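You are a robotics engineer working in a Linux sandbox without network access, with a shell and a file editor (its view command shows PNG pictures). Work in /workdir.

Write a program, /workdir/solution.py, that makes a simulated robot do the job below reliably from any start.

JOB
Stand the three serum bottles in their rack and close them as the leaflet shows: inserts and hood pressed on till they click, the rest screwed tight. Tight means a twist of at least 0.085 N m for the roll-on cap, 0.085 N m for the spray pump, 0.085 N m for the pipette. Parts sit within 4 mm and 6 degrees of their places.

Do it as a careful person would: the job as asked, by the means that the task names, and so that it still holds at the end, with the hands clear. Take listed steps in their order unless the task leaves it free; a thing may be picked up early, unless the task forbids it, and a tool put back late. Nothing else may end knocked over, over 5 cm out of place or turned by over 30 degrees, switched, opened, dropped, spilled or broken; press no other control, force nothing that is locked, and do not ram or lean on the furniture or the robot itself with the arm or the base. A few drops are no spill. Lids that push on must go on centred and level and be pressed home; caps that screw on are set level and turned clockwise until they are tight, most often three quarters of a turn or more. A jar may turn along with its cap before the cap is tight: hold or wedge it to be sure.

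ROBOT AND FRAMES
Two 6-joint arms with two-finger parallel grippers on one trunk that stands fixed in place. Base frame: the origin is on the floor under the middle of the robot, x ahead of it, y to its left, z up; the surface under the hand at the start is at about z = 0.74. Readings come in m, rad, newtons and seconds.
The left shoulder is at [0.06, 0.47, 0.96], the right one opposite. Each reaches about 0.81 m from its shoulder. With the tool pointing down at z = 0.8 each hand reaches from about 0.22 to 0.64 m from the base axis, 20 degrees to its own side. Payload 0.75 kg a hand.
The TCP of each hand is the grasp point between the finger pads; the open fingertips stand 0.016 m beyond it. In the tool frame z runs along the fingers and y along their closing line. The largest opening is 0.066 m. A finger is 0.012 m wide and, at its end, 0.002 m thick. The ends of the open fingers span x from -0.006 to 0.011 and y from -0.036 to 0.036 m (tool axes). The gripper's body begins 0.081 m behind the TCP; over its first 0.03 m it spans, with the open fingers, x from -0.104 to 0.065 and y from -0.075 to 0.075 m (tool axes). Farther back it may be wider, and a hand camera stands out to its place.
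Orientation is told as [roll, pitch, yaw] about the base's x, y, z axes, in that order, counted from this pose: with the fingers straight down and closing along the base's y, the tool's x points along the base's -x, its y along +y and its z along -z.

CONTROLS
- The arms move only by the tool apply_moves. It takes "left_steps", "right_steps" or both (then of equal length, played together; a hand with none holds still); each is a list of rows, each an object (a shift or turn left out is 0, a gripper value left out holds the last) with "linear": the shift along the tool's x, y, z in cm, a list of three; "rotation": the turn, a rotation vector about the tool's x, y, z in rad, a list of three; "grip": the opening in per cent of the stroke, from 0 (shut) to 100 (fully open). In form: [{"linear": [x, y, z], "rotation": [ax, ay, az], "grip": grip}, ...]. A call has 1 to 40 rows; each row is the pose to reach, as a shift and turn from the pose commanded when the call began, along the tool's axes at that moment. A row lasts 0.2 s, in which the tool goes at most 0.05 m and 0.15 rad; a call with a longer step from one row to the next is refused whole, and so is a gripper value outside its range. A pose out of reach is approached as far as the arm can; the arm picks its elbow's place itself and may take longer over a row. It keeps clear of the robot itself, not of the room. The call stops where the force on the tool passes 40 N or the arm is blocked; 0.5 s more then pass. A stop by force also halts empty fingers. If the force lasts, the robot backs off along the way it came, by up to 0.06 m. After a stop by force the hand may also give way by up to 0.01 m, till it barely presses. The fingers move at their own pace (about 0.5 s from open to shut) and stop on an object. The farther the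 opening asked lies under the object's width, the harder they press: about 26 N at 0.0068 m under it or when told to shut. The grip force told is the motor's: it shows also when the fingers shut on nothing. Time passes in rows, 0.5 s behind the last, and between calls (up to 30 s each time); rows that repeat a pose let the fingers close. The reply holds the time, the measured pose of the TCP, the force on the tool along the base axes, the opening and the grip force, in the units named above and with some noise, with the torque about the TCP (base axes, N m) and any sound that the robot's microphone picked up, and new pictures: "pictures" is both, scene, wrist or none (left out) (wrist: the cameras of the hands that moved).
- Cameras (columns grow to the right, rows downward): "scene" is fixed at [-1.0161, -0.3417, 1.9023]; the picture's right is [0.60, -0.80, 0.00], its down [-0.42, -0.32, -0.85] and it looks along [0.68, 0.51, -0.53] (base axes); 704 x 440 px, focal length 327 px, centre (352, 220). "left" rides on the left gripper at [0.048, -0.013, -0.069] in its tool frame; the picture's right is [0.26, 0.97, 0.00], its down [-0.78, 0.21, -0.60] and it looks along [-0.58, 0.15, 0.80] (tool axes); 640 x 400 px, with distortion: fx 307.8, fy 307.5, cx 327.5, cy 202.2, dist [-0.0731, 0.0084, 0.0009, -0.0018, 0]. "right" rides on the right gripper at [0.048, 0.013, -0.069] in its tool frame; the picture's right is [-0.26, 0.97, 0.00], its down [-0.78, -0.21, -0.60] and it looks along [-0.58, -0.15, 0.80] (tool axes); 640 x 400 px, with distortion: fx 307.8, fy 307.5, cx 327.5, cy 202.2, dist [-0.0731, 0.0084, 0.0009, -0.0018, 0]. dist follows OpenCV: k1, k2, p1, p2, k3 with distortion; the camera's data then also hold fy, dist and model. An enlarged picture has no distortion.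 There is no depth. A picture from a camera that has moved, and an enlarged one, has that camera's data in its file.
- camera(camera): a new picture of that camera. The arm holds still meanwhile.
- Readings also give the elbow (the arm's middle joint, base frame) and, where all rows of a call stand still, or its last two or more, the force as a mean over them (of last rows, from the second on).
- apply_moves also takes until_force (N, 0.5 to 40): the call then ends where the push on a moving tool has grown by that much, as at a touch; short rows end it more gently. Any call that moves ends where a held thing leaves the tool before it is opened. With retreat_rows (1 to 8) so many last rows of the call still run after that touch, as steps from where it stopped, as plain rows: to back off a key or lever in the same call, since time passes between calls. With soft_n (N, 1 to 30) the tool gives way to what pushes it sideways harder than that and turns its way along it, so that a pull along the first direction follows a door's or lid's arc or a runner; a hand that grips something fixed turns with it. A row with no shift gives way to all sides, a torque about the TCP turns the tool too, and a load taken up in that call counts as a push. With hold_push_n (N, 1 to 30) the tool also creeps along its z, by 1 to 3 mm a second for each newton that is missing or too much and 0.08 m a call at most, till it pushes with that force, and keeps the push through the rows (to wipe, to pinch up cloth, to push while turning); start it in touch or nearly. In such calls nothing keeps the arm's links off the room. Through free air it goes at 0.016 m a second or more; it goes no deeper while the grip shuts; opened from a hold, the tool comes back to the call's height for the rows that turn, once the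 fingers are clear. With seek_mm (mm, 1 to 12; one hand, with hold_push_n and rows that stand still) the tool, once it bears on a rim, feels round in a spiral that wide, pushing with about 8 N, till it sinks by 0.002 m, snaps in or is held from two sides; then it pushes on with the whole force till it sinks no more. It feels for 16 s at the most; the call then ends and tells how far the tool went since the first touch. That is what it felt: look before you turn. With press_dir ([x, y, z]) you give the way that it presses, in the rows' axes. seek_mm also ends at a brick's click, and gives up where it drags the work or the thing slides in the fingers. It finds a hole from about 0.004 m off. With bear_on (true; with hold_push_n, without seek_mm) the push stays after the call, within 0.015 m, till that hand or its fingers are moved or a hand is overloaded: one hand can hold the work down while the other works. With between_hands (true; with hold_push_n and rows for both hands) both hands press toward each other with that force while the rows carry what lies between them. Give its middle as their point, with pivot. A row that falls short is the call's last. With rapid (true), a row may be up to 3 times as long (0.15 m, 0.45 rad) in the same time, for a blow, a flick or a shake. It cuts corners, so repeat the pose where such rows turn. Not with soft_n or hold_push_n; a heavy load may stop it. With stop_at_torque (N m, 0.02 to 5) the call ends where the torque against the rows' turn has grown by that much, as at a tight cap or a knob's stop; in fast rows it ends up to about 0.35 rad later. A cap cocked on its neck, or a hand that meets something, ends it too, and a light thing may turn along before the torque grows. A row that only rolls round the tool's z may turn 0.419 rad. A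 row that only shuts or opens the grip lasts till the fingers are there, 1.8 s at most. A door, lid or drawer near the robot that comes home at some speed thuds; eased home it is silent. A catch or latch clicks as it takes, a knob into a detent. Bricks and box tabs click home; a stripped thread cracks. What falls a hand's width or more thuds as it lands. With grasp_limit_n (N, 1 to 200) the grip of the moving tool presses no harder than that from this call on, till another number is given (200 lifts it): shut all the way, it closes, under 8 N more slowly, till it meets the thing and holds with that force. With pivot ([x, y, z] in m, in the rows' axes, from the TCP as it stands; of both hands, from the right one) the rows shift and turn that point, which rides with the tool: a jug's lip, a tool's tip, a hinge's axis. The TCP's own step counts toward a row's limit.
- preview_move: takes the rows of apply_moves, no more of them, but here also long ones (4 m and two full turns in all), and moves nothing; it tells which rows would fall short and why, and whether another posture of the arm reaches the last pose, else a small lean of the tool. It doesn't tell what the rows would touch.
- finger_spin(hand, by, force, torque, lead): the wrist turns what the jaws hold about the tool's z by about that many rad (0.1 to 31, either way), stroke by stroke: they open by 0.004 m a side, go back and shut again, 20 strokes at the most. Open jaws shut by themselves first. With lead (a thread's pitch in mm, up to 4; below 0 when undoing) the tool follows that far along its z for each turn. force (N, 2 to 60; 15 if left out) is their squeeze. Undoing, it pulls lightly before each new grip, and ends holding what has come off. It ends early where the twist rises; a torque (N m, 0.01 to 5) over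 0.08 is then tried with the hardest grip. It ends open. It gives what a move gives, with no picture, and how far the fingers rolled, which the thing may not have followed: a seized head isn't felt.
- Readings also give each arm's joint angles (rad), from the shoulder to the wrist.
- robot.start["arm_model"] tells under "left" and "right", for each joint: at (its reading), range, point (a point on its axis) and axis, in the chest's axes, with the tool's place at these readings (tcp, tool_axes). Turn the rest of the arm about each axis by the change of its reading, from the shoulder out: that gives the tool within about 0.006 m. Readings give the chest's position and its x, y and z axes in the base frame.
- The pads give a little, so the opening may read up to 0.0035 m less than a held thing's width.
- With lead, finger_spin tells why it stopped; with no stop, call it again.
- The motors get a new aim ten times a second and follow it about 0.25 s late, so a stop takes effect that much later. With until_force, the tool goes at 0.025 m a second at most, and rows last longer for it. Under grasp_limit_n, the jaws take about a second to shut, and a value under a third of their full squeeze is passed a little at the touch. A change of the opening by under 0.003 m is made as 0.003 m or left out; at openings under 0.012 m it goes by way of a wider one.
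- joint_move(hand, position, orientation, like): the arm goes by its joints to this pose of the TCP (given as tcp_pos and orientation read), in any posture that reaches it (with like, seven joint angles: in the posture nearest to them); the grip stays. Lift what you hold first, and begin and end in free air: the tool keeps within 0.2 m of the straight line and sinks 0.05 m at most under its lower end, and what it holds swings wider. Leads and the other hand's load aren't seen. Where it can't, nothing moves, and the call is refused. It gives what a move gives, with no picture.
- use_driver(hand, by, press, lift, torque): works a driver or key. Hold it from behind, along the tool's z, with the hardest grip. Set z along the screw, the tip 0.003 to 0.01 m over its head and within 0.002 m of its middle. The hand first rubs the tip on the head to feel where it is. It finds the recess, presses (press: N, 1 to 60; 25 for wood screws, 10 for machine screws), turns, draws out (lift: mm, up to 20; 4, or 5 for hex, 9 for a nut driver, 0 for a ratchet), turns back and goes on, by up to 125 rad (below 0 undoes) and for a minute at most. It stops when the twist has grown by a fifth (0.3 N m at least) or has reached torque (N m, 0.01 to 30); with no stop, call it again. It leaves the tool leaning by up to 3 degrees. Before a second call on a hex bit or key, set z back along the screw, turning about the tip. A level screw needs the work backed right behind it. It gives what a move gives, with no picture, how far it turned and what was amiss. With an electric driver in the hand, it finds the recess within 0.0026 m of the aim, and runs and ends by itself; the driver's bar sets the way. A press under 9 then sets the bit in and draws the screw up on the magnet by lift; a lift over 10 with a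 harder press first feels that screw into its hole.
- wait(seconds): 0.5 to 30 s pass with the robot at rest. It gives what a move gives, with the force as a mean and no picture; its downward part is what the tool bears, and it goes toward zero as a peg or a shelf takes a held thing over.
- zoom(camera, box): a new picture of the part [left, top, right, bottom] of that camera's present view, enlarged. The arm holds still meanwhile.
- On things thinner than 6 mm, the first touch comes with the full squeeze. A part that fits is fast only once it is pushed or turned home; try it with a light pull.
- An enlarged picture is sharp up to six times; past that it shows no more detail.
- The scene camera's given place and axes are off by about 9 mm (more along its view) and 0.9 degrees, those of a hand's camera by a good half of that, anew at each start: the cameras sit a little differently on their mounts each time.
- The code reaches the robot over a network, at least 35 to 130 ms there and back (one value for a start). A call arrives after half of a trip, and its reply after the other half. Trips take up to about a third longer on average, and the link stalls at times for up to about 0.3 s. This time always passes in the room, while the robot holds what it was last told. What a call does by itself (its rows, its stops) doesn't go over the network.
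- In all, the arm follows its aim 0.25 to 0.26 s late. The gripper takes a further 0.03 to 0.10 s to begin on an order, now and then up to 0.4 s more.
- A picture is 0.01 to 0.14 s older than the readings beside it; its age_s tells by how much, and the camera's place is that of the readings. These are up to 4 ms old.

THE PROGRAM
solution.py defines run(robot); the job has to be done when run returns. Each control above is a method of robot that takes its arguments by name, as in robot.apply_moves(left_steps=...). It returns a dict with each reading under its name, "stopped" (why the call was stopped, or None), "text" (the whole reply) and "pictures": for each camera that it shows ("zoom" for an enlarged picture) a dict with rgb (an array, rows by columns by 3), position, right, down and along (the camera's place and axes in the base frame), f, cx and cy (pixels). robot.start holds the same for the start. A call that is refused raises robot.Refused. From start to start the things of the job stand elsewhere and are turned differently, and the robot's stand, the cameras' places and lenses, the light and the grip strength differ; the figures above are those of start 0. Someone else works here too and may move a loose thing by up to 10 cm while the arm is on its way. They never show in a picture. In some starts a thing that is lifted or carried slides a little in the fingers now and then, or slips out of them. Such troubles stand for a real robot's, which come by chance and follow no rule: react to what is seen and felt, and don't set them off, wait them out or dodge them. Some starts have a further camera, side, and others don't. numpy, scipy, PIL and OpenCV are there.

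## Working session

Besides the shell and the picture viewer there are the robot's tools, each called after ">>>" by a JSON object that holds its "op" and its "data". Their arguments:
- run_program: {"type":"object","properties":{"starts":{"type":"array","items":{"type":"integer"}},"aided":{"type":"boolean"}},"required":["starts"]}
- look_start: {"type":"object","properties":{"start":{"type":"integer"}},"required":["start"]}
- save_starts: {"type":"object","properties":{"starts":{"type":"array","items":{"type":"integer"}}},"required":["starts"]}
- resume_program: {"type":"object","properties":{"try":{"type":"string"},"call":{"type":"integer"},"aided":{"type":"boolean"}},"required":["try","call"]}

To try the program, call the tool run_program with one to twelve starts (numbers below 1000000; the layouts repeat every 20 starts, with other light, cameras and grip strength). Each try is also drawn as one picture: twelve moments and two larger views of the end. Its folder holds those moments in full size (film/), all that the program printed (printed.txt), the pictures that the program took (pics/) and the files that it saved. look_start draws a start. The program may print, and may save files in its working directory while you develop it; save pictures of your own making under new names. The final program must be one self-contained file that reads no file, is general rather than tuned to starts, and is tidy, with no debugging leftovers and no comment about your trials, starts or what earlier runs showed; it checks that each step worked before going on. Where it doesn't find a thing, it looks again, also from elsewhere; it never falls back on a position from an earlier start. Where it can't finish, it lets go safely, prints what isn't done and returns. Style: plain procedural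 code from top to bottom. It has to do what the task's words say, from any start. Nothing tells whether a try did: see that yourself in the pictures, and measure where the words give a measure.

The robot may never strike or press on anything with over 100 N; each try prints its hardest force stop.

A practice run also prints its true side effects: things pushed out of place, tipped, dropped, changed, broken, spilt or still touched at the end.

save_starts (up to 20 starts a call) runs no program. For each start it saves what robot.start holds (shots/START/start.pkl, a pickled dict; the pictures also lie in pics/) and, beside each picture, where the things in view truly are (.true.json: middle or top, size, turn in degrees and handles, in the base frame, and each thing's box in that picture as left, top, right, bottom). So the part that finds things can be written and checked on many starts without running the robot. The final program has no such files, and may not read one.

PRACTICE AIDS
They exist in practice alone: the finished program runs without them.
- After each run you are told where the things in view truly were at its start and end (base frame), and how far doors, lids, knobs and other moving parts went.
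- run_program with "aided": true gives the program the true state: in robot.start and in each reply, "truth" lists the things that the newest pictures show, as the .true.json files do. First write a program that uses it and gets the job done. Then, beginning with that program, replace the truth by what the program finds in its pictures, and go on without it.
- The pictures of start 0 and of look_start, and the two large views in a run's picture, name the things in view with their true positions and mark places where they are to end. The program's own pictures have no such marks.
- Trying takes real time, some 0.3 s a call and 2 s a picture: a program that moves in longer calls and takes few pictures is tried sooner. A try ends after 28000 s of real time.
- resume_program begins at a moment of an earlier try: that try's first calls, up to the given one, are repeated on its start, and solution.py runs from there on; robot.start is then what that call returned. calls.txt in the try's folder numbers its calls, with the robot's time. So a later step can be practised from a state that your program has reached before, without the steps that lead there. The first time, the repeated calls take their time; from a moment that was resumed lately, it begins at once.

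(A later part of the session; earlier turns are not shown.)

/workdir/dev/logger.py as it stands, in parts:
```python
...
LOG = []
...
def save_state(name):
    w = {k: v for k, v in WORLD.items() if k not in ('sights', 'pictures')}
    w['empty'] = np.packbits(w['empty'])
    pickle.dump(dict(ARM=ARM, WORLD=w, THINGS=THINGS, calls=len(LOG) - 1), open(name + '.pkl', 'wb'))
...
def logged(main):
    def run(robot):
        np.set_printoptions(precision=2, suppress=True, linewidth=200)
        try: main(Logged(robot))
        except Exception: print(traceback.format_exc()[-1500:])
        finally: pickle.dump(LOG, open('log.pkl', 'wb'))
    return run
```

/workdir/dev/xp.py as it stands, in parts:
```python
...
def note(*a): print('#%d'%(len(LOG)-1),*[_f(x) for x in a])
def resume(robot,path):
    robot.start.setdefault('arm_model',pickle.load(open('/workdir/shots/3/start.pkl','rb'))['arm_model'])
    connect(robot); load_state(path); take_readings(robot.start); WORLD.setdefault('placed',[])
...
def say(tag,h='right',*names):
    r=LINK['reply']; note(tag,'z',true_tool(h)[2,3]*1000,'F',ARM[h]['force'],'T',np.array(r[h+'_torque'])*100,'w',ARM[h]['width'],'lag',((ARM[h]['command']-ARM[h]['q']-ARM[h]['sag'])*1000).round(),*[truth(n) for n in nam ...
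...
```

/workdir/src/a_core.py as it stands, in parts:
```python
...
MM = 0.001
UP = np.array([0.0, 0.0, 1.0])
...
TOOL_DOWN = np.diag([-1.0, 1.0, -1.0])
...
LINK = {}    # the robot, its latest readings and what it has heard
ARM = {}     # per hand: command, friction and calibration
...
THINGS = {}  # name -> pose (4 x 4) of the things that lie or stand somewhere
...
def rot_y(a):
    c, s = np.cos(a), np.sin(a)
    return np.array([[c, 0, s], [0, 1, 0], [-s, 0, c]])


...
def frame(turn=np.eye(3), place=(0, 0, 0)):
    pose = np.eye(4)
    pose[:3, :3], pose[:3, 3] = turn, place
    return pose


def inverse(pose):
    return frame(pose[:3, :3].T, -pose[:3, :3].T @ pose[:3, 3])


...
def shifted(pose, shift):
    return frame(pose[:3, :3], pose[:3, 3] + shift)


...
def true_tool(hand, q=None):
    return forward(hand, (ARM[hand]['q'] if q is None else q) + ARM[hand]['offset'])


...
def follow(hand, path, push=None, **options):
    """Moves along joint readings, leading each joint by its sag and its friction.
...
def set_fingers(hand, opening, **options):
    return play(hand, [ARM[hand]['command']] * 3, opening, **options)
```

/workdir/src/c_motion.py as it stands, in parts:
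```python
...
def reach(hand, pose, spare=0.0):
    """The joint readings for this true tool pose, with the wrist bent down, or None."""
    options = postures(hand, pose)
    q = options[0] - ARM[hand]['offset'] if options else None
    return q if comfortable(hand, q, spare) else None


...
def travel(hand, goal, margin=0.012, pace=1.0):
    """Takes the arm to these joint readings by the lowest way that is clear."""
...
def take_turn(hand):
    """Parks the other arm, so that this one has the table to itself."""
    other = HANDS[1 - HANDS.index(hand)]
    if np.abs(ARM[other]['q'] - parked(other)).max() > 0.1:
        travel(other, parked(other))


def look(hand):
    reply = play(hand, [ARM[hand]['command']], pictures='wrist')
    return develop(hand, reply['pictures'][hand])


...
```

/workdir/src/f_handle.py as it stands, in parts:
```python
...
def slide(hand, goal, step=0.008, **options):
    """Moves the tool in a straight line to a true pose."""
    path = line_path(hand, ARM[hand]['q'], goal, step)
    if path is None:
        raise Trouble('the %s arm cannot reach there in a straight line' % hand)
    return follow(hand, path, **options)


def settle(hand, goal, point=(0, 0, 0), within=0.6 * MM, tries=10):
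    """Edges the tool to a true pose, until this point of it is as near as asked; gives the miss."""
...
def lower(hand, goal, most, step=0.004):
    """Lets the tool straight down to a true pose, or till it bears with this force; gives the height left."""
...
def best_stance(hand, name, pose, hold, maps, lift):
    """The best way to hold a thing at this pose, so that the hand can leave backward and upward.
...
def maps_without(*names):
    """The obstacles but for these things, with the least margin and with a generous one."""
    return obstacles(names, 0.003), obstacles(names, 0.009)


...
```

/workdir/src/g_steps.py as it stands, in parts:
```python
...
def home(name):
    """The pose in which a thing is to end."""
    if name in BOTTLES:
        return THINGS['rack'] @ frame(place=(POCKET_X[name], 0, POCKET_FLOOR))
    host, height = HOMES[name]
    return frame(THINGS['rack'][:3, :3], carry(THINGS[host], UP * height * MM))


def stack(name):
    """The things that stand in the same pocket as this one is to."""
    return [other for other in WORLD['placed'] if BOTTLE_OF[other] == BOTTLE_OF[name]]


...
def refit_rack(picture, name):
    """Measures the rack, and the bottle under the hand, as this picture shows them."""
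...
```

```bash
cd /workdir; cat src/e_find.py src/f_handle.py
```

```text
# ---------------------------------------------------------- finding things

HUE_OF = {'lemon': YELLOW, 'rose': PINK, 'turmeric': BROWN, 'roller': PALE, 'wiper': BLUE, 'cap': YELLOW,
          'pump': PALE, 'hood': PINK, 'pipette': BLACK}
VOTE_CORNER, VOTE_STEP, VOTE_SIZE = np.array([0.2, -0.7]), 0.002, (280, 520)
VOTE_LEVELS = np.array([5, 11, 18, 30, 46, 64]) * MM
LYING, INVERTED = rot_y(np.pi / 2), rot_y(np.pi)


def resting(name, turn, x, y):
    """A thing's pose when it rests on the table, turned so, with its middle over this place."""
    lowest = (SHAPES[name]['mesh'] @ turn[2]).min()
    return frame(turn, np.r_[(x, y) - (turn @ SHAPES[name]['middle'])[:2], WORLD['table'] - lowest])


def middle_of(name, pose=None):
    return carry(THINGS[name] if pose is None else pose, SHAPES[name]['middle'])


def is_lying(pose):
    return abs(pose[2, 2]) < 0.7


def colour_votes(pictures):
    """For each level and colour, the share of the pictures that show that colour at each cell."""
    counts = np.zeros((len(VOTE_LEVELS), UNSEEN + 1, *VOTE_SIZE[::-1]), np.uint8)
    for picture in pictures:
        labels = colours(picture)
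        for count, level in zip(counts, VOTE_LEVELS):
            view = from_above(picture, labels, np.r_[VOTE_CORNER, WORLD['table'] + level], VOTE_STEP, VOTE_SIZE, UNSEEN)
            count += view == np.arange(UNSEEN + 1, dtype=np.uint8)[:, None, None]
    return counts[:, :UNSEEN] / np.maximum(len(pictures) - counts[:, UNSEEN:], 2).astype(np.float32)


def likely_poses(name, votes, upset):
    """Resting poses at which the thing's colour fills its shape and ends at its outline."""
    shape = SHAPES[name]
    turns = [rot_z(a) for a in np.radians(np.arange(0, 90, 10) if name in BOTTLES else [0]) if name not in ('pump', 'pipette')]
    if name not in (*BOTTLES, 'wiper', 'hood') or upset:
        turns += [rot_z(a) @ LYING for a in np.radians(np.arange(0, 360, 12))]
    span = np.arange(-30, 31) * VOTE_STEP
    grid = np.dstack([*np.meshgrid(span, span), np.zeros((61, 61))])
    own = votes[:, HUE_OF[name]]
    filled = own + np.minimum(votes[:, PALE], 2 * own) if name in BOTTLES else own
    covered = np.clip(1 - 3 * votes[:, TABLE], 0, 1)
    found = []
    for turn in turns:
        back = inverse(resting(name, turn, 0, 0))
        points = carry(back, grid + UP * (WORLD['table'] + VOTE_LEVELS)[:, None, None, None])
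        depth = np.where(points[..., 2] < shape['glass'], -1, depth_in(shape, points))
        inside, around = depth > 0, (depth < -3 * MM) & (depth > -9 * MM)
        score = sum(cv2.filter2D(full, -1, (a / inside.sum() - 0.5 * b / around.sum()).astype(np.float32))
                    - cv2.filter2D(solid, -1, (0.7 * b / around.sum()).astype(np.float32))
                    for full, solid, a, b in zip(filled, covered, inside, around) if b.any())
        for _ in range(3):
            row, column = np.unravel_index(score.argmax(), score.shape)
            found.append((score[row, column], resting(name, turn, *(VOTE_CORNER + np.array([column, row]) * VOTE_STEP))))
            score[max(row - 12, 0):row + 13, max(column - 12, 0):column + 13] = -1
    distinct = []
    for score, pose in sorted(found, key=lambda option: -option[0]):
        if score > 0.15 and all(np.linalg.norm(middle_of(name, pose) - middle_of(name, other)) > 0.015
                                or angle(pose[:3, 2], other[:3, 2]) > 0.9 for _, other in distinct):
            distinct.append((score, pose))
    return [(score, pose) for score, pose in distinct[:8] if score > distinct[0][0] - 0.25]


def colour_match(name, pose, picture):
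    """The share of the thing that shows in its colour, or None if the picture doesn't show its place."""
    shape = SHAPES[name]
    points = SOLIDS[name][SOLIDS[name][:, 2] > shape['glass']][::5]
    points = carry(inverse(camera_of(picture)) @ pose, shape['middle'] + (points - shape['middle']) * 0.8)
    pixels = project(picture, points)
    shows = in_view(picture, points, pixels)
    if shows.mean() < 0.75:
        return None
    labels = value_at(colours(picture), pixels[shows])
    own = np.mean(labels == HUE_OF[name])
    return own + min(own, np.mean(labels == PALE)) * (name in BOTTLES)


def others(*names):
    return [(SHAPES[name], pose) for name, pose in THINGS.items() if name not in names]


def resting_spread(name, pose):
    """How far the pose of a resting thing may be off, along and about its own axes."""
    if is_lying(pose):
        return np.array([0.0015, 0.004, 0.004, 0.25, 0.01, 0])
    return np.array([0.004, 0.004, 0.0015, 0, 0, 0.15 * (name in BOTTLES)])


def fit_resting(name, pose, pictures):
    """Refines the pose of a thing that rests on the table; gives it and the share of edges met."""
    shape = SHAPES[name]
    return fit_pose([(picture, camera_of(picture)) for picture in pictures], lambda eye: shape_edges(shape, eye),
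                    pose, resting_spread(name, pose), shape['middle'], bold=(7, 4), screens=others(name))


def reversed_pose(name, pose):
    """The pose with the thing's ends changed over."""
    return resting(name, rot_z(np.pi) @ pose[:3, :3] if is_lying(pose) else pose[:3, :3] @ INVERTED, *middle_of(name, pose)[:2])


def poses_around(name, pose):
    """Further poses to start a fit from."""
    if is_lying(pose):
        return [shifted(way, way[:3, 2] * along) for way in (pose, reversed_pose(name, pose))
                for along in np.array([-0.3, -0.15, 0, 0.15]) * SHAPES[name]['height']]
    if name in BOTTLES:
        return [pose @ frame(rot_z(turn)) for turn in np.radians([-36, -18, 18, 36])]
    return [reversed_pose(name, pose)]


def find(name, pictures, votes, upset=False):
    """The thing's pose as these pictures show it, or None."""
    candidates = []
    for score, pose in likely_poses(name, votes, upset):
        merits = [(colour_match(name, pose, picture) or 0) / np.linalg.norm(camera_of(picture)[:3, 3] - pose[:3, 3])
                  for picture in pictures]
        chosen = [pictures[k] for k in np.argsort(merits)[::-1][:5] if merits[k] > 0]
        if len(chosen) > 1 and all(np.linalg.norm(middle_of(name, pose) - middle_of(other)) > 0.012
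                                   for other in THINGS if other != name):
            candidates.append((score, pose, chosen))
    best = (0, None)
    for thorough in (False, True):
        for score, rough, chosen in candidates[:5 if thorough else None]:
            for start in poses_around(name, rough) if thorough else [rough]:
                pose, share = fit_resting(name, start, chosen)
                if share > 0.52 and score / 2 + share > best[0]:
                    best = (score / 2 + share, pose)
        if best[0] > 0.9:
            break
    return best[1] if best[0] > 0.74 else None


def update_map(pictures):
    """Carves the map with these pictures, and takes the job's own things out of it."""
    for picture in pictures:
        carve(picture)
    WORLD['empty'] |= cv2.dilate((heights_of(THINGS) > 0).astype(np.uint8), disc(0.009))
    WORLD['heights'] = carved_heights()


def inspect(hand, name, count=3):
    """Measures a resting thing from near by; tells whether it was still there."""
    place, shape = middle_of(name), SHAPES[name]
    wide, near = [], []
    for q in most_varied(hand, viewpoints(hand, place, (0.15, 0.22), 0.015, 0.85), count,
                         lambda q: unit(true_camera(hand, q)[:3, 3] - place)):
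        travel(hand, q)
        wide.append(look(hand))
        near.append(enlarge(wide[-1], place, shape['height'] * 0.6 + 0.012))
    options = [THINGS[name]] + [reversed_pose(name, THINGS[name])] * (name in ('cap', 'roller', 'hood', 'wiper'))
    pose, share = max((fit_resting(name, option, near) for option in options), key=lambda found: found[1])
    if share > 0.5:
        THINGS[name] = pose
    return share > 0.5


SURVEY = [np.array([x, y]) for y in (-0.58, -0.44, -0.3, -0.16, -0.02, 0.1, 0.24) for x in (0.35, 0.53, 0.66)]


def nearer_hand(place):
    return 'left' if place[1] > 0.03 else 'right'


def survey(spots):
    """Pictures of these spots on the table, each from two sides."""
    pictures = []
    for spot in spots:
        take_turn(nearer_hand(spot))
        pictures += pictures_of(nearer_hand(spot), np.r_[spot, WORLD['table'] + 0.01], (0.25, 0.3), 2, 0.03, 0.55)
    return pictures


def forget(name):
    WORLD['last_seen'][name] = middle_of(name)[:2]
    del THINGS[name]


def locate(name):
    """Measures where a loose thing is now; if it has gone, looks for it in widening circles."""
    pictures, left = [], SURVEY
    for radius in (0, 0.14, 0.26, 2):
        if name not in THINGS and radius:
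            last = WORLD['last_seen'].get(name, np.array([0.45, -0.15]))
            pictures += survey([spot for spot in left if np.linalg.norm(spot - last) < radius])
            left = [spot for spot in left if np.linalg.norm(spot - last) >= radius]
            pose = find(name, pictures, colour_votes(pictures), upset=True)
            if pose is not None:
                THINGS[name] = pose
                update_map(pictures)
        if name in THINGS:
            take_turn(nearer_hand(middle_of(name)))
            if inspect(nearer_hand(middle_of(name)), name):
                return
            forget(name)
    raise Trouble('the %s was not found' % name)


def take_stock():
    """Calibrates the arms, maps the table and finds the things of the job."""
    for hand in HANDS:
        anchor(hand)
    pictures = calibrate(first_look())
    WORLD['empty'][:] = 0
    update_map(pictures)
    closer = survey([spot for spot in SURVEY if -0.5 < spot[1] < 0.2 and spot[0] < 0.6])
    votes = colour_votes(pictures + closer)
    for name in HUE_OF:
        pose = find(name, pictures + closer, votes)
        if pose is not None:
            THINGS[name] = pose
    update_map(closer)


# ------------------------------------------------------------ fine movement

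def slide(hand, goal, step=0.008, **options):
    """Moves the tool in a straight line to a true pose."""
    path = line_path(hand, ARM[hand]['q'], goal, step)
    if path is None:
        raise Trouble('the %s arm cannot reach there in a straight line' % hand)
    return follow(hand, path, **options)


def settle(hand, goal, point=(0, 0, 0), within=0.6 * MM, tries=10):
    """Edges the tool to a true pose, until this point of it is as near as asked; gives the miss."""
    for attempt in range(tries + 1):
        tool = true_tool(hand)
        miss = np.linalg.norm((carry(goal, point) - carry(tool, point)) * [1, 1, 0.4])
        if attempt == tries or miss < within * (1 + attempt / tries) and np.linalg.norm(gap(goal, tool)[3:]) < 0.02:
            return miss
        slide(hand, goal)


def lower(hand, goal, most, step=0.004):
    """Lets the tool straight down to a true pose, or till it bears with this force; gives the height left."""
    push = 0
    while True:
        left = true_tool(hand)[2, 3] - goal[2, 3]
        if left < 0.5 * MM or push > most:
            return left
        slide(hand, shifted(goal, UP * max(left - step, -MM)), push=push)
        if true_tool(hand)[2, 3] - goal[2, 3] > left - 0.7 * MM:
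            push += 1.5


# ------------------------------------------------------------ taking hold

# How each thing is held (mm): the height of the grasp on its axis, how far the fingertips reach past
# that point, and the thing's width there.
HOLDS = {'lemon': (50, 14, 32), 'rose': (50, 14, 32), 'turmeric': (50, 14, 32), 'roller': (13.5, 6, 17.3),
         'wiper': (11, 5, 17.7), 'cap': (21, 11, 25), 'pump': (56, 9, 25.1), 'hood': (17, 11, 23.2),
         'pipette': (57.5, 9, 24.9)}
FINGER_ROOM = 0.006
APPROACH = 0.045


def grasp(name, tilt, roll=None):
    """The tool's pose in a thing's frame, tilted from its axis with the camera's side toward its top.

    With roll the grasp is shallow enough to take the thing lying, with the hand rolled so far about it.
    """
    height, past, width = np.array(HOLDS[name]) * MM
    if roll is not None:
        spare = width / 2 - 1.6 * MM - (width / 2 + FINGER_ROOM + FINGER[-1, 3]) * np.sin(roll)
        past = min(past, (spare / np.cos(roll) - 5.4 * MM * abs(np.cos(tilt))) / abs(np.sin(tilt)))
    turn = rot_y(tilt) @ TOOL_DOWN
    return frame(turn, UP * height - turn @ [3 * MM, 0, 0.016 - past]) if past > 2.2 * MM else None


def grasps(name, pose, steepest=180):
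    """The grasps that suit a thing which rests in this pose, each with a mark against a shallow one."""
    if is_lying(pose):
        tilts, rolls = (45, 50, 55, 60, 65, 72, 80, 90, 100, 107, 114, 121, 128, 135), (0,) if name in BOTTLES else (0, 0.15, 0.3)
    else:
        tilts, rolls = (0, 9, 17, 24, 31, 38, 45) if pose[2, 2] > 0 else (135,), (None,)
    found = [(2 * (roll or 0), grasp(name, np.radians(tilt), roll)) for roll in rolls
             for tilt in sorted({s * t for t in tilts for s in (1, -1) if t <= steepest})]
    return [(mark, hold) for mark, hold in found if hold is not None]


def opening_for(name):
    return HOLDS[name][2] * MM + 2 * FINGER_ROOM


def backed_off(pose, distance):
    return shifted(pose, -pose[:3, 2] * distance)


def strain(hand, q):
    """How awkward a posture is."""
    tool = true_tool(hand, q)
    return (angle(tool[:3, 2], -UP) + 0.3 * abs(q[3]) + 0.15 * abs(q[5])
            + 2 * max(0.9 - q[2], 0) + 2 * max(0.55 - q[4], 0))


def best_stance(hand, name, pose, hold, maps, lift):
    """The best way to hold a thing at this pose, so that the hand can leave backward and upward.

    Gives its strain and the thing's pose, spun about its axis to suit; or infinity and None.
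    """
    spins = np.arange(0, 2 * np.pi, np.pi / 2 if name in BOTTLES else np.pi / 12)
    level = 0
    if is_lying(pose):
        pose = pose @ frame(rot_z(heading(-pose[2])))
        level = resting(name, pose[:3, :3], 0, 0)[2, 3] - pose[2, 3]
        spins = np.add.outer((0, np.pi), (0,) if name in BOTTLES else (0, 0.15, -0.15, 0.3, -0.3)).ravel()
    fingers, found = finger_points(opening_for(name)), []
    for spin in spins:
        spun = pose @ frame(rot_z(spin))
        q = reach(hand, spun @ hold, 0.06) if (spun @ hold)[2, 2] < -0.35 else None
        if q is not None:
            found.append((strain(hand, q) + abs((spun @ hold)[2, 1]), spun))
    best = (np.inf, None)
    for cost, spun in sorted(found, key=lambda option: option[0]):
        tool = shifted(spun @ hold, UP * level)
        ways = [tool, backed_off(tool, 0.02), backed_off(tool, APPROACH), shifted(tool, UP * lift)]
        if cost < best[0] and all(reach(hand, way, 0.03) is not None for way in ways[2:]):
            rooms = [headroom(ways, heights, fingers).min() for heights in maps]
            if rooms[0] > 0 and cost + 0.4 * (rooms[1] < 0) < best[0]:
                best = (cost + 0.4 * (rooms[1] < 0), spun)
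    return best


def maps_without(*names):
    """The obstacles but for these things, with the least margin and with a generous one."""
    return obstacles(names, 0.003), obstacles(names, 0.009)


def held_things():
    return [(SHAPES[arm['held']], true_tool(hand) @ arm['grip']) for hand, arm in ARM.items() if arm['held']]


def measure_held(hand, picture):
    """Measures how the held thing sits in the fingers; gives the share of its edges that were met."""
    arm = ARM[hand]
    shape = SHAPES[arm['held']]
    arm['grip'], share = fit_pose([(picture, arm['mount'])], lambda eye: shape_edges(shape, eye), arm['grip'],
                                  [0.003, 0.0005, 0.003, 0.012, 0.12, 0.012], UP * HOLDS[arm['held']][0] * MM,
                                  bold=(5, 2.5), close=(1.4, 1, 0.7, 0.5, 0.5), slack=0)
    return share


def pick(hand, name, hold):
    """Takes a resting thing with this grasp, and lifts it."""
    arm = ARM[hand]
    take_turn(hand)
    _, pose = best_stance(hand, name, THINGS[name], hold, maps_without(name), 0.03)
    if pose is None:
        raise Trouble('the %s cannot be reached' % name)
    set_fingers(hand, opening_for(name))
    travel(hand, reach(hand, backed_off(pose @ hold, APPROACH)))
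    for distance in (0.02, 0):
        pose, share = fit_pose([(picture, camera_of(picture)) for picture in [look(hand)]],
                               lambda eye: shape_edges(SHAPES[name], eye), pose, resting_spread(name, pose) / 2,
                               SHAPES[name]['middle'], bold=(3,), screens=others(name))
        note('approach', name, share, pose)
        if share < 0.4:
            forget(name)
            raise Trouble('the %s is no longer where it was' % name)
        slide(hand, backed_off(pose @ hold, distance + 0.004))
    note('settle', settle(hand, pose @ hold, within=0.9 * MM))
    set_fingers(hand, 0)
    forget(name)
    if abs(arm['width'] + MM - HOLDS[name][2] * MM) > 3 * MM:
        set_fingers(hand, opening_for(name))
        raise Trouble('the fingers missed the %s' % name)
    arm.update(held=name, grip=inverse(true_tool(hand)) @ pose)
    arm['grip'][1, 3] -= carry(arm['grip'], UP * HOLDS[name][0] * MM)[1]
    slide(hand, shifted(pose @ hold, UP * 0.03))
    before = arm['grip']
    share = measure_held(hand, look(hand))
    note('held', arm['width'], share, gap(arm['grip'] @ frame(place=UP * HOLDS[name][0] * MM), before @ frame(place=UP * HOLDS[name][0] * MM)) * 1000)


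def let_go(hand):
    """Opens the fingers and draws them back."""
    arm = ARM[hand]
    name, arm['held'] = arm['held'], None
    tool = true_tool(hand)
    follow(hand, [arm['q']], push=0)
    set_fingers(hand, opening_for(name))
    slide(hand, backed_off(tool, APPROACH))
```

```bash
cd /workdir; cat src/g_steps.py; cat dev/logger.py dev/xp.py dev/S.py dev/e7.py dev/e8.py dev/g5.py build.py
```

```text
# ------------------------------------------------------- where things belong

# Each part's host, and its height in the host's frame when it is home (mm).
HOMES = {'roller': ('lemon', 64), 'wiper': ('turmeric', 63), 'cap': ('lemon', 57.5), 'pump': ('rose', 12),
         'hood': ('pump', 63.9), 'pipette': ('turmeric', 11)}
# How far above its home each thing is as its lower end, and then its collar, begins to enter (mm).
ENTRIES = {'lemon': (22,), 'rose': (22,), 'turmeric': (22,), 'roller': (8,), 'wiper': (9,), 'cap': (29.5, 20),
           'pump': (60, 14.5), 'hood': (21.6, 6.8), 'pipette': (65, 18.3)}
BOTTLE_OF = {'roller': 'lemon', 'cap': 'lemon', 'pump': 'rose', 'hood': 'rose', 'wiper': 'turmeric',
             'pipette': 'turmeric', **{name: name for name in BOTTLES}}
HOVER = 0.014


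def home(name):
    """The pose in which a thing is to end."""
    if name in BOTTLES:
        return THINGS['rack'] @ frame(place=(POCKET_X[name], 0, POCKET_FLOOR))
    host, height = HOMES[name]
    return frame(THINGS['rack'][:3, :3], carry(THINGS[host], UP * height * MM))


def stack(name):
    """The things that stand in the same pocket as this one is to."""
    return [other for other in WORLD['placed'] if BOTTLE_OF[other] == BOTTLE_OF[name]]


def stance_at_home(hand, name, hold, maps):
    return best_stance(hand, name, home(name), hold, maps, ENTRIES[name][0] * MM + HOVER)


def best_plan(name, pose, finishes, maps):
    """The least strain with which a thing can go from this pose to its home, the hand and the grasp."""
    best = (np.inf, None, None)
    for cost, hand, hold in finishes:
        if cost < best[0]:
            cost += best_stance(hand, name, pose, hold, maps, 0.03)[0]
            best = min(best, (cost, hand, hold), key=lambda plan: plan[0])
    return best


def finishes_for(name, pose):
    """The hands and grasps that suit a thing resting like this and can put it home, with their strain."""
    maps = maps_without(name, *stack(name))
    return ranked((mark + stance_at_home(hand, name, hold, maps)[0], hand, hold)
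                  for hand in HANDS for mark, hold in grasps(name, pose, 65))


def ranked(options):
    return sorted((option for option in options if option[0] < np.inf), key=lambda option: option[0])


def best_relay(name, carriers):
    """The best free place and turn in which to put a thing down, so that it can be taken anew from there.

    carriers lists the (strain, hand, grasp) with which it can be brought. Gives the whole strain, the
    hand, the grasp and the pose.
    """
    chance, maps = WORLD['chance'], maps_without(name)
    room = cv2.distanceTransform(((maps[0][0] == 0) & (WORLD['top'] > 0)).astype(np.uint8), cv2.DIST_L2, 3) * MAP_STEP
    places = MAP_CELLS[(room > 0.03) & (np.abs(MAP_CELLS[..., 1] + 0.1) < 0.45)]
    turn = np.eye(3) if WORLD['upright'][name] else LYING
    finishes = finishes_for(name, frame(turn))[:6]
    best = (np.inf, None, None, None)
    for place in chance.permutation(places)[:400]:
        pose = resting(name, rot_z(chance.uniform(0, 2 * np.pi)) @ turn, *place)
        spare = room[cells_of(carry(pose, SOLIDS[name][::7]))].min()
        if spare < 0.015:
            continue
        cost = best_plan(name, pose, finishes, maps)[0] + 20 * max(0.045 - spare, 0)
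        for effort, hand, hold in carriers:
            if cost + effort < best[0]:
                whole = cost + effort + best_stance(hand, name, pose, hold, maps, 0.03)[0]
                best = min(best, (whole, hand, hold, pose), key=lambda option: option[0])
    return best


def lay_down(hand, pose):
    """Puts the held thing on the table in this pose."""
    arm = ARM[hand]
    name = arm['held']
    _, pose = best_stance(hand, name, pose, inverse(arm['grip']), maps_without(), 0.03)
    if pose is None:
        raise Trouble('the %s cannot be put down as it is held' % name)
    travel(hand, reach(hand, shifted(pose @ inverse(arm['grip']), UP * 0.03)))
    measure_held(hand, look(hand))
    goal = pose @ inverse(arm['grip'])
    slide(hand, shifted(goal, UP * 0.005))
    lower(hand, shifted(goal, -UP * 0.003), 1)
    THINGS[name] = resting(name, pose[:3, :3], *middle_of(name, true_tool(hand) @ arm['grip'])[:2])
    let_go(hand)


def fetch(name):
    """Takes a thing so that it can go to its home, putting it down once on the way if need be."""
    for relays in range(3):
        locate(name)
        pose, maps = THINGS[name], maps_without(name)
        cost, hand, hold = best_plan(name, pose, finishes_for(name, pose), maps)
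        note('direct', name, cost, hand, hold is not None and np.degrees(np.arctan2(-hold[0, 2], -hold[2, 2])))
        WORLD['upright'][name] = pose[2, 2] > 0.7
        if cost > (np.inf if relays else 2.4 if is_lying(pose) else 1.2) or hand is None:
            whole, carrier, way, place = best_relay(name, ranked(
                (mark + best_stance(side, name, pose, way, maps, 0.03)[0], side, way)
                for side in HANDS for mark, way in grasps(name, pose))[:8])
            note('relay', whole, carrier, place, place is not None and np.degrees(heading(place[:3, 2])))
            if whole + 0.2 < cost:
                pick(carrier, name, way)
                lay_down(carrier, place)
                continue
        if hand is not None:
            pick(hand, name, hold)
            return hand
    raise Trouble('the %s cannot be taken in a way that suits' % name)


def refit_rack(picture, name):
    """Measures the rack, and the bottle under the hand, as this picture shows them."""
    views = [(picture, camera_of(picture))]
    pose, share = fit_pose(views, rack_edges, THINGS['rack'], [0.004, 0.004, 0.002, 0.004, 0.004, 0.04],
                           UP * RACK_HEIGHT, bold=(8, 4), screens=others('rack') + held_things())
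    note('rack', share, gap(pose, THINGS['rack']) * 1000)
    if share > 0.5:
        move_things(['rack'] + WORLD['placed'], pose)
    bottle = BOTTLE_OF[name]
    if bottle in WORLD['placed']:
        pose, met = fit_pose(views, lambda eye: shape_edges(BOTTLE, eye), THINGS[bottle],
                             [0.001, 0.001, 0.0005, 0.004, 0.004, 0.015], UP * 0.06, bold=(3,),
                             close=(1.4, 1, 0.7, 0.6), screens=others(bottle) + held_things())
        note('bottle', met, (carry(pose, UP * .072) - carry(home(bottle), UP * .072)) * 1000)
        if met > 0.5:
            move_things(stack(bottle), pose)
        share = max(share, met)
    return share


def move_things(names, pose):
    """Gives the first of these things a new pose, and lets the others go along."""
    change = pose @ inverse(THINGS[names[0]])
    for name in names:
        THINGS[name] = change @ THINGS[name]


def set_on(hand, most=5):
    """Lets the held thing down toward its home; gives how far above it the thing has come to rest."""
    arm = ARM[hand]
    name = arm['held']
    _, pose = stance_at_home(hand, name, inverse(arm['grip']), maps_without(*stack(name)))
    if pose is None:
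        raise Trouble('the %s cannot be put in its place as it is held' % name)
    spin = inverse(home(name)) @ pose

    def tool_at(height):
        return shifted(home(name) @ spin, UP * height) @ inverse(arm['grip'])

    travel(hand, reach(hand, tool_at(ENTRIES[name][0] * MM + HOVER)))
    for stage, entry in enumerate(np.array(ENTRIES[name]) * MM):
        for clear in (0.008, 0.002)[stage > 0:]:
            picture = look(hand)
            note('grip', measure_held(hand, picture), carry(arm['grip'], UP * HOLDS[name][0] * MM) * 1000)
            refit_rack(picture, name)
            if stage:
                lower(hand, tool_at(entry + clear), 0)
            else:
                slide(hand, tool_at(entry + clear))
        note('settle', settle(hand, tool_at(entry + clear), carry(arm['grip'], UP * (ENTRIES[name][0] * MM - entry))))
    left = lower(hand, tool_at(0), most)
    note('left', left * 1000, arm['force'])
    return left
import pickle, traceback
LOG = []
def _slim(r):
    rr = {k: v for k, v in r.items() if k != 'pictures'}
    rr['pictures'] = {c: {k: (v if k != 'rgb' else cv2.imencode('.jpg', v[:, :, ::-1], [1, 93, cv2.IMWRITE_JPEG_SAMPLING_FACTOR, cv2.IMWRITE_JPEG_SAMPLING_FACTOR_444])[1]) for k, v in p.items()} for c, p in (r.get('pictures') or {}).items()}
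    return rr
def _stack():
    import sys
    f = sys._getframe(2); out = []
    while f and f.f_code.co_name != 'run': out.append(f.f_code.co_name); f = f.f_back
    return '/'.join(n for n in out[::-1] if n not in ('call', 'play', 'wrapped'))
def _state():
    return dict(things={k: v.copy() for k, v in THINGS.items()}, table=WORLD.get('table'),
                arm={h: {k: (v.copy() if hasattr(v, 'copy') else v) for k, v in a.items()} for h, a in ARM.items()})
class Logged:
    def __init__(s, robot):
        s.robot, s.start, s.Refused = robot, robot.start, robot.Refused
        LOG.append(('start', None, {}, _slim(robot.start), None))
    def __getattr__(s, name):
        def wrapped(**kw):
            st = _state(); r = getattr(s.robot, name)(**kw)
            LOG.append((name, _stack(), kw, _slim(r), st)); return r
        return wrapped
def save_state(name):
    w = {k: v for k, v in WORLD.items() if k not in ('sights', 'pictures')}
    w['empty'] = np.packbits(w['empty'])
    pickle.dump(dict(ARM=ARM, WORLD=w, THINGS=THINGS, calls=len(LOG) - 1), open(name + '.pkl', 'wb'))
def load_state(path):
    d = pickle.load(open(path, 'rb'))
    d['WORLD']['empty'] = np.unpackbits(d['WORLD']['empty']).reshape(WORLD['empty'].shape)
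    ARM.update(d['ARM']); WORLD.update(d['WORLD']); THINGS.update(d['THINGS'])
def logged(main):
    def run(robot):
        np.set_printoptions(precision=2, suppress=True, linewidth=200)
        try: main(Logged(robot))
        except Exception: print(traceback.format_exc()[-1500:])
        finally: pickle.dump(LOG, open('log.pkl', 'wb'))
    return run
TN={'rack':'bottle rack','lemon':'lemon serum','rose':'rose serum','turmeric':'turmeric serum','roller':'roller ball','cap':'roll-on cap','pump':'spray pump','hood':'pump hood','wiper':'neck wiper','pipette':'pipette'}
def truth(name):
    for t in LINK['reply'].get('truth') or []:
        if t['name'].startswith(TN[name]) and 'block' not in t['name']: return '%s@%s y%d t%d'%(name,(np.array(t['centre'])*1000).round().astype(int).tolist(),t['yaw'],t['tilt'])
    return name+'@?'
def _f(a):
    if isinstance(a,float): return '%.2f'%a if abs(a)>=0.1 else '%.4f'%a
    if isinstance(a,np.ndarray): return str((a[:3,3]*1000 if a.shape==(4,4) else a).round(1).tolist()).replace(' ','')
    return str(a)
def note(*a): print('#%d'%(len(LOG)-1),*[_f(x) for x in a])
def resume(robot,path):
    robot.start.setdefault('arm_model',pickle.load(open('/workdir/shots/3/start.pkl','rb'))['arm_model'])
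    connect(robot); load_state(path); take_readings(robot.start); WORLD.setdefault('placed',[])
def extra(r): return ' '.join(l[:400] for l in r['text'].splitlines() if not l.startswith(('left_','right_','chest','t:','left joints','right joints')))
def say(tag,h='right',*names):
    r=LINK['reply']; note(tag,'z',true_tool(h)[2,3]*1000,'F',ARM[h]['force'],'T',np.array(r[h+'_torque'])*100,'w',ARM[h]['width'],'lag',((ARM[h]['command']-ARM[h]['q']-ARM[h]['sag'])*1000).round(),*[truth(n) for n in names],extra(r))
def xput(name):
    h=fetch(name); left=set_on(h); say('down',h,name); THINGS[name]=shifted(home(name),UP*left*(name not in BOTTLES)); WORLD['placed'].append(name); let_go(h); look(h); say('free',h,name,BOTTLE_OF[name]); return h
import glob,pickle
for _f in sorted(glob.glob('/workdir/src/[a-y]_*.py')): exec(compile(open(_f).read(),_f,'exec'))
exec(open('/workdir/dev/logger.py').read())
from L import load,img,mont
np.set_printoptions(precision=2,suppress=True,linewidth=200)
NAMES={'bottle rack':'rack','lemon serum bottle':'lemon','rose serum bottle':'rose','turmeric serum bottle':'turmeric','roller ball':'roller','roll-on cap':'cap','spray pump':'pump','pump hood':'hood','neck wiper':'wiper','pipette':'pipette'}
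def rundir(run,start='*'): return glob.glob(f'/workdir/runs/{int(run):03d}_start{start}')[0]
def offline(L):
    class R: pass
    r=R(); r.start=dict(L[0][3])
    if 'arm_model' not in r.start: r.start.update({k:v for k,v in load(6,6)[0][3].items() if k in('arm_model',)})
    connect(r)
def state_at(L,i):
    st=L[i][4]; ARM.update({h:dict(a) for h,a in st['arm'].items()}); THINGS.clear(); THINGS.update(st['things']); WORLD['table']=st['table']
def pic_of(L,i,h=None):
    j=i
    while 'right_tcp_pos' not in L[j][3]: j-=1
    take_readings(L[j][3]); ps=L[i][3]['pictures']
    h=h or L[i][2].get('camera') or list(ps)[0]
    p=dict(ps.get('zoom') or ps[h]); p['rgb']=img(p)[:,:,::-1]
    P=develop(h,p); P['i']=i; return P
def bgr(P): return np.ascontiguousarray((P['image'][:,:,::-1]//16).astype(np.uint8))
def dots(o,px,col=(0,0,255),r=5):
    for p in px:
        if abs(p).max()<5000: cv2.circle(o,tuple((p*8).round().astype(int).tolist()),r,col,-1,cv2.LINE_AA,3)
PAL=np.array([(0,120,0),(230,230,230),(0,0,0),(0,230,255),(200,120,255),(20,70,140),(255,80,0),(128,128,0),(80,80,80)],np.uint8)
def showmap(h):
    v=cv2.applyColorMap(np.clip(h/0.15*255,0,255).astype(np.uint8),cv2.COLORMAP_JET); v[h==0]=0
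    return np.ascontiguousarray(v[80:420,60:270].transpose(1,0,2)[::-1,::-1])
def crop(P,cam,pose,name,half=None,size=260,draw=True):
    sh=SHAPES[name]; C=inverse(cam)@pose; c=carry(C,[0,0,sh['height']/2]); px=project(P,c)
    half=(half or max(0.022,sh['height']*0.7))*P['lens'][0,0]/c[2]; k=size/2/half
    o=cv2.warpAffine(bgr(P),np.array([[k,0,size/2-k*px[0]],[0,k,size/2-k*px[1]]]),(size,size),flags=cv2.INTER_CUBIC)
    if draw: dots(o,(project(P,carry(C,shape_edges(sh,inverse(C)[:3,3])[0]))-px)*k+size/2,r=6)
    return o
def scat(series,w=300,h=230,title='',line=False):
    o=np.full((h,w,3),255,np.uint8); xs=np.concatenate([np.ravel(s[0]) for s in series]); ys=np.concatenate([np.ravel(s[1]) for s in series])
    x0,x1,y0,y1=xs.min(),xs.max()+1e-9,ys.min(),ys.max()+1e-9
    f=lambda x,y:(int(8+(x-x0)/(x1-x0)*(w-16)),int(h-16-(y-y0)/(y1-y0)*(h-36)))
    cv2.line(o,f(0,y0),f(0,y1),(200,200,200)); cv2.line(o,f(x0,0),f(x1,0),(200,200,200))
    for s,c in zip(series,[(200,0,0),(0,0,220),(0,150,0),(0,140,220),(160,0,160),(0,0,0)]*9):
        p=[f(x,y) for x,y in zip(s[0],s[1])]
        for a in p: cv2.circle(o,a,2,c,-1)
        if line: cv2.polylines(o,[np.array(p)],False,c)
    cv2.putText(o,'%s x[%.3g,%.3g] y[%.3g,%.3g]'%(title,x0,x1,y0,y1),(3,12),0,0.38,(0,0,0),1); cv2.rectangle(o,(0,0),(w-1,h-1),(0,0,0))
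    return o
exec(open('/workdir/dev/xp.py').read())
def restore(run,st,name='st'):
    L=load(run,st); offline(L); load_state(rundir(run,st)+'/'+name+'.pkl'); return L
def all_pics(L,upto=None,frm=1):
    return [pic_of(L,i) for i in range(frm,upto or len(L)) if L[i][0]=='apply_moves' and L[i][3]['pictures']]
def truths(L,upto=None):
    T={}
    for l in L[:upto]:
        for t in l[3].get('truth') or []:
            if t['name'] in NAMES: T[NAMES[t['name']]]=t
    return T
def main(robot):
    resume(robot,'/workdir/runs/019_start3/st.pkl')
    for n in ('roller','wiper'):
        xput(n)
    save_state('st'); print('saved',len(LOG)-1)
run=logged(main)
def main(robot):
    resume(robot,'/workdir/dev/sv3.pkl'); take_turn('right')
    c=np.array([0.40,-0.14,1.02]); eye=np.array([0.36,0.12,1.03]); best=None
    for a in np.radians(np.arange(0,360,10)):
        C=frame(turn_onto(UP,unit(c-eye))@rot_z(a),eye); T=C@inverse(ARM['left']['mount'])
        for q in postures('left',T):
            if in_range(q) and (best is None or strain('left',q)<best[0]): best=(strain('left',q),q)
    print(best)
    set_fingers('right',0.03)
    for k,y in enumerate((0.15,1.72,-1.42)):
        travel('right',reach('right',frame(rot_z(y)@TOOL_DOWN,(0.40,-0.14,0.92))))
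        if not k: follow('left',joint_path('left',ARM['left']['q'],best[1]))
        look('left'); look('left')
run=logged(main)
from S import *
import sys
run,st,n,b=int(sys.argv[1]),int(sys.argv[2]),sys.argv[3],sys.argv[4]; a,z=int(sys.argv[5]),int(sys.argv[6])
L=load(run,st); offline(L); ims=[]
for i in range(a,z+1):
    state_at(L,i+1 if i+1<len(L) else i)
    if 'right_tcp_pos' not in L[i][3]: continue
    take_readings(L[i][3]); h=[h for h in HANDS if h+'_steps' in L[i][2] or L[i][2].get('hand')==h]; h=h[0] if h else 'right'
    P=true_tool(h)@ARM[h]['grip'] if ARM[h]['held'] else None
    print(i,L[i][1][-20:],truth(n),truth(b)[len(b):],'' if P is None else _f((P[:3,3]-THINGS[b][:3,3])*1000) if b in THINGS else '',_f(ARM[h]['force']),extra(L[i][3])[:80])
    if L[i][3]['pictures']:
        p=pic_of(L,i,h); o=bgr(p)
        for name,pose in [(n,P if P is not None else THINGS.get(n)),(b,THINGS.get(b))]:
            if pose is not None and name!='rack':
                C=inverse(camera_of(p))@pose; dots(o,project(p,carry(C,shape_edges(SHAPES[name],inverse(C)[:3,3])[0])),r=4)
        ims.append(o)
if ims: mont(ims[:6],cols=2 if len(ims)<5 else 3,scale=1.0 if len(ims)<5 else 0.8)
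print(_f(true_tool(h)[:3,2]*100))
import sys,glob
parts=[open(f).read() for f in sorted(glob.glob('/workdir/src/[a-y]_*.py'))]
src=''.join(parts)
for f in sys.argv[1:]: src+='\n\n'+open('/workdir/dev/'+f).read()
open('/workdir/solution.py','w').write(src)
```

```bash
cd /workdir/dev; sed -i 's/^from S import \*/from S import *\nfrom S import _f/' g5.py; python3 g5.py 20 3 roller lemon 52 66; cat L.py; cat ../lay.py | head -30
```

```text
52 ain/xput/set_on/look roller@[481, -265, 852] y97 t1 @[480, -267, 788] y-177 t0 [0.2,-0.4,88.0] [-1.5,-1.8,0.2] 
53 /set_on/slide/follow roller@[480, -264, 843] y97 t2 @[480, -267, 788] y-177 t0 [-0.6,0.4,79.0] [-1.5,-0.8,0.4] 
54 ain/xput/set_on/look roller@[480, -264, 843] y97 t2 @[480, -267, 788] y-177 t0 [-0.3,-0.0,79.1] [-1.2,-1.1,-0.3] 
55 /set_on/slide/follow roller@[481, -264, 838] y97 t2 @[480, -267, 788] y-177 t0 [0.2,0.1,74.3] [0.0,1.0,-0.5] 
56 /settle/slide/follow roller@[481, -263, 838] y97 t1 @[480, -267, 788] y-177 t0 [0.3,0.3,74.0] [4.0,3.4,-0.6] 
57 /settle/slide/follow roller@[480, -264, 838] y97 t2 @[480, -267, 788] y-177 t0 [0.1,-0.3,74.1] [2.7,2.0,-1.9] 
58 n/lower/slide/follow roller@[480, -264, 836] y97 t1 @[480, -267, 788] y-177 t0 [0.2,-0.4,71.7] [-2.3,-2.6,0.0] 
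59 n/lower/slide/follow roller@[481, -264, 836] y97 t1 @[480, -267, 788] y-177 t0 [0.4,-0.3,71.5] [-2.4,-2.3,2.3] 
60 n/lower/slide/follow roller@[481, -264, 836] y97 t1 @[480, -267, 788] y-177 t0 [0.6,-0.1,71.4] [0.4,1.3,9.6] 
61 n/lower/slide/follow roller@[481, -264, 835] y97 t1 @[480, -267, 788] y-177 t0 [0.6,0.1,71.3] [3.8,2.7,11.4] 
62 n/lower/slide/follow roller@[481, -264, 835] y96 t1 @[480, -267, 788] y-177 t0  [3.1,-0.3,13.9] 
63 n/xput/let_go/follow roller@[481, -264, 836] y96 t1 @[481, -267, 788] y-177 t0  [4.0,3.2,0.9] 
64 t/let_go/set_fingers roller@[478, -270, 830] y107 t27 @[481, -267, 788] y-177 t0  [4.1,3.7,-0.8] 
65 /let_go/slide/follow roller@[478, -270, 830] y107 t27 @[481, -267, 788] y-177 t0  [0.2,1.2,-0.8] 
66 main/xput/look roller@[478, -270, 830] y107 t27 @[481, -267, 788] y-177 t0  [0.3,0.6,-0.1] 
[3.9,-77.4,-63.1]
import pickle,cv2,numpy as np,glob
def load(run,start='*'):
    f=glob.glob(f'/workdir/runs/{int(run):03d}_start{start}/log.pkl')[0]
    return pickle.load(open(f,'rb'))
def img(p): return cv2.imdecode(p['rgb'],1)
def mont(ims,out='/tmp/m.png',cols=3,scale=1.0,labels=None):
    ims=[cv2.resize(i,None,fx=scale,fy=scale,interpolation=cv2.INTER_CUBIC if scale>1 else cv2.INTER_AREA) for i in ims]
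    h=max(i.shape[0] for i in ims);w=max(i.shape[1] for i in ims)
    cols=min(cols,len(ims)); rows=(len(ims)+cols-1)//cols
    M=np.zeros((rows*h,cols*w,3),np.uint8)
    for k,i in enumerate(ims):
        r,c=divmod(k,cols); M[r*h:r*h+i.shape[0],c*w:c*w+i.shape[1]]=i
        if labels: cv2.putText(M,str(labels[k]),(c*w+3,r*h+13),0,0.45,(0,255,255),1)
    cv2.imwrite(out,M)
import json,glob,pickle
N={'bottle rack':'rack','lemon serum bottle':'L','rose serum bottle':'R','turmeric serum bottle':'T','roller ball':'ball','roll-on cap':'cap','spray pump':'pump','pump hood':'hood','neck wiper':'wip','pipette':'pip','pipette block':'blk','serum leaflet':'leaf','honey pot':'honey'}
for s in range(20):
    th={}
    for f in glob.glob(f'shots/{s}/pics/*.true.json'):
        for t in json.load(open(f))['things']: th[t['name']]=t
    st=pickle.load(open(f'shots/{s}/start.pkl','rb'))
    print(s,' '.join(f"{N[n]}({th[n]['centre'][0]*1000:.0f},{th[n]['centre'][1]*1000:.0f},{th[n]['yaw']:.0f}{'/lie' if th[n]['tilt']>45 else ''})" for n in N if n in th), 'z',th['bottle rack']['foot_top_z'][0], st['chest position'])
```

View /tmp/m.png

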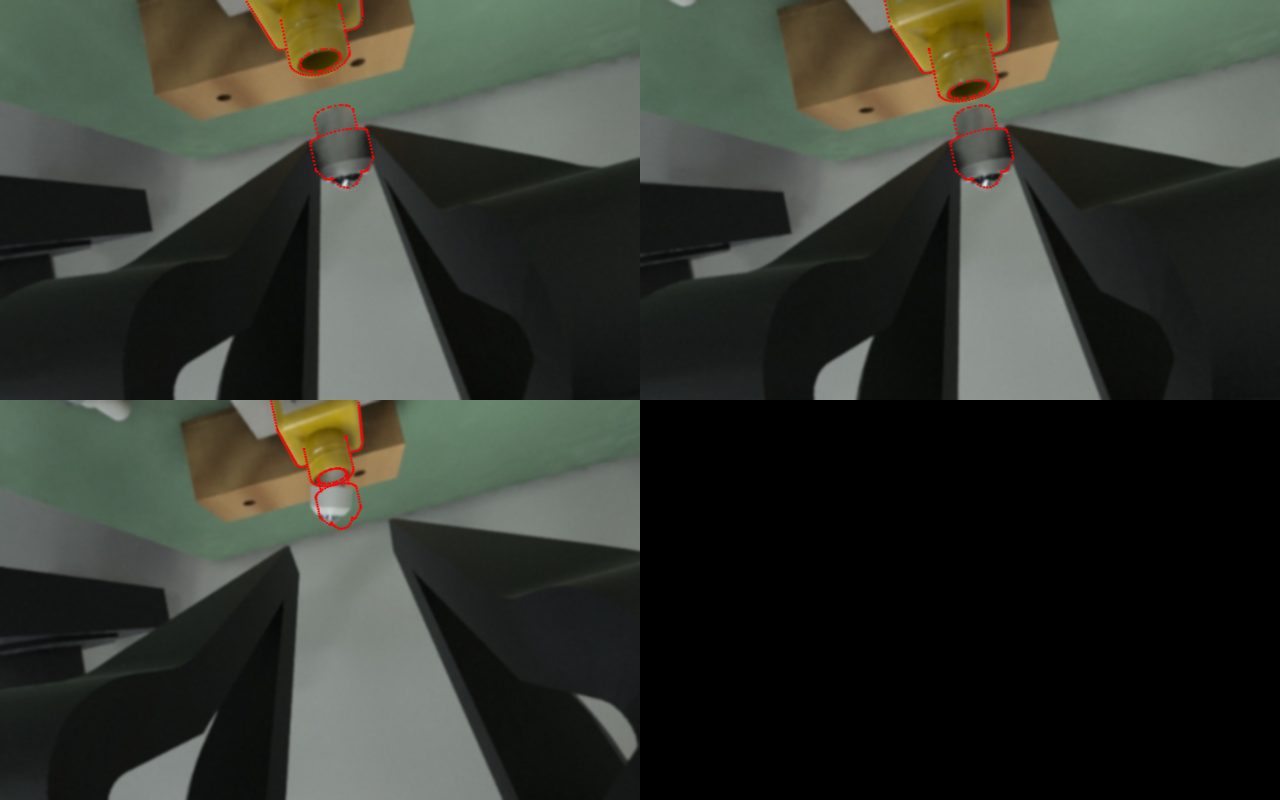

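```bash
cd /workdir; cat runs/020_start3/printed.txt | cut -c1-220; cat > dev/e9.py <<'EOF'
def xpress(h,name,opening,top):
    take_turn(h); set_fingers(h,opening)
    best=(9,None)
    for tilt in (0,9,-9,17,-17):
        turn=rot_y(np.radians(tilt))@TOOL_DOWN
        hold=frame(turn,UP*top-turn@[3*MM,0,0.016])
        c,p=best_stance(h,name,THINGS[name],hold,maps_without(*stack(name)),0.03)
        if c<best[0]: best=(c,p,hold)
    spin=inverse(THINGS[name])@best[1]; hold=best[2]
    at=lambda z: shifted(THINGS[name]@spin@hold,UP*z)
    travel(h,reach(h,at(0.03))); refit_rack(look(h),name)
    slide(h,at(0.008)); refit_rack(look(h),name); settle(h,at(0.004)); look(h)
    note('left',lower(h,at(-0.006),2)*1000); say('touch',h,name)
    g=true_tool(h); q=ARM[h]['q'].copy()
    for push in range(6,34,3):
        follow(h,[q],push=push); say('p%d'%push,h,name)
        if LINK['heard']: break
    look(h); follow(h,[ARM[h]['q']],push=0); slide(h,at(0.03)); look(h); say('off',h,name); LINK['heard'].clear()
def main(robot):
    resume(robot,'/workdir/runs/020_start3/st.pkl')
    for n in ('roller','wiper'): THINGS[n]=shifted(home(n),UP*0.0015)
    xpress('right','roller',0.011,0.019)
    xpress('right','wiper',0.012,0.013)
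    save_state('st'); print('saved',len(LOG)-1)
run=logged(main)
EOF
python3 build.py logger.py xp.py e9.py
```

```text
#10 direct roller inf None False
#10 relay 3.93 right [320.7,-158.0,748.7] 73.23
#13 approach roller 0.87 [567.9,-131.3,748.2]
#15 approach roller 0.96 [567.7,-131.3,748.5]
#17 settle 0.0009
#20 held 0.0157 0.88 [-0.8,-0.0,0.3,-2.1,45.5,-1.4]
#39 direct roller 2.23 right -50.00
#42 approach roller 0.88 [325.1,-159.5,747.4]
#44 approach roller 0.89 [325.3,-159.3,747.2]
#46 settle 0.0007
#49 held 0.0157 0.75 [-1.0,-0.2,2.7,-2.5,31.7,2.3]
#52 grip 0.83 [1.7,-0.1,14.4]
#52 rack 0.0000 [0.0,0.0,0.0,0.0,0.0,0.0]
#52 bottle 0.83 [-1.4,0.6,-0.1]
#54 grip 0.82 [1.5,-0.2,14.6]
#54 rack 0.0000 [0.0,0.0,0.0,0.0,0.0,0.0]
#54 bottle 0.90 [-1.6,0.2,-0.3]
#57 settle 0.0002
#62 left 7.54 [3.1,-0.3,13.9]
#62 down z 846.67 F [3.1,-0.3,13.9] T [-20.0,3.0,-6.0] w 0.0157 lag [7.0,24.0,0.0,30.0,-7.0,1.0] roller@[481, -264, 835] y96 t1 
#66 free z 874.55 F [0.3,0.6,-0.1] T [0.0,4.0,-2.0] w 0.0296 lag [-0.0,0.0,-1.0,-0.0,-0.0,-1.0] roller@[478, -270, 830] y107 t27 lemon@[481, -267, 788] y-177 t0 
#77 direct wiper 1.37 right -24.00
#77 relay 0.0399 left [321.0,-15.0,740.1] 0.0000
#80 approach wiper 0.88 [402.2,108.5,741.1]
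#82 approach wiper 0.89 [402.2,108.7,741.0]
#84 settle 0.0007
#87 held 0.0163 0.96 [-0.3,0.1,0.3,1.0,-10.4,0.0]
#107 direct wiper 0.0184 right -0.0000
#110 approach wiper 0.83 [322.9,-16.4,738.7]
#112 approach wiper 0.89 [323.0,-16.3,738.7]
#114 settle 0.0004
#117 held 0.0163 0.94 [-1.4,-0.1,0.3,0.4,-8.7,0.1]
#119 grip 0.99 [3.0,-0.1,11.5]
#119 rack 0.70 [-0.5,-0.5,0.4,3.8,-0.0,1.1]
#119 bottle 0.81 [0.5,0.7,-1.2]
#121 grip 0.99 [3.0,-0.1,11.5]
#121 rack 0.71 [0.4,0.4,-0.6,3.1,-2.6,2.7]
#121 bottle 0.86 [0.6,0.9,-1.7]
#126 settle 0.0007
#132 left 4.40 [1.0,1.0,8.7]
#132 down z 840.12 F [1.0,1.0,8.7] T [-5.0,8.0,0.0] w 0.0163 lag [-1.0,16.0,6.0,3.0,-2.0,-1.0] wiper@[475, -147, 824] y136 t2 
#136 free z 883.53 F [2.9,2.6,-0.5] T [-7.0,1.0,3.0] w 0.0293 lag [-1.0,0.0,-3.0,-1.0,1.0,3.0] wiper@[475, -148, 823] y138 t0 turmeric@[476, -148, 788] y3 t0 
saved 136
```

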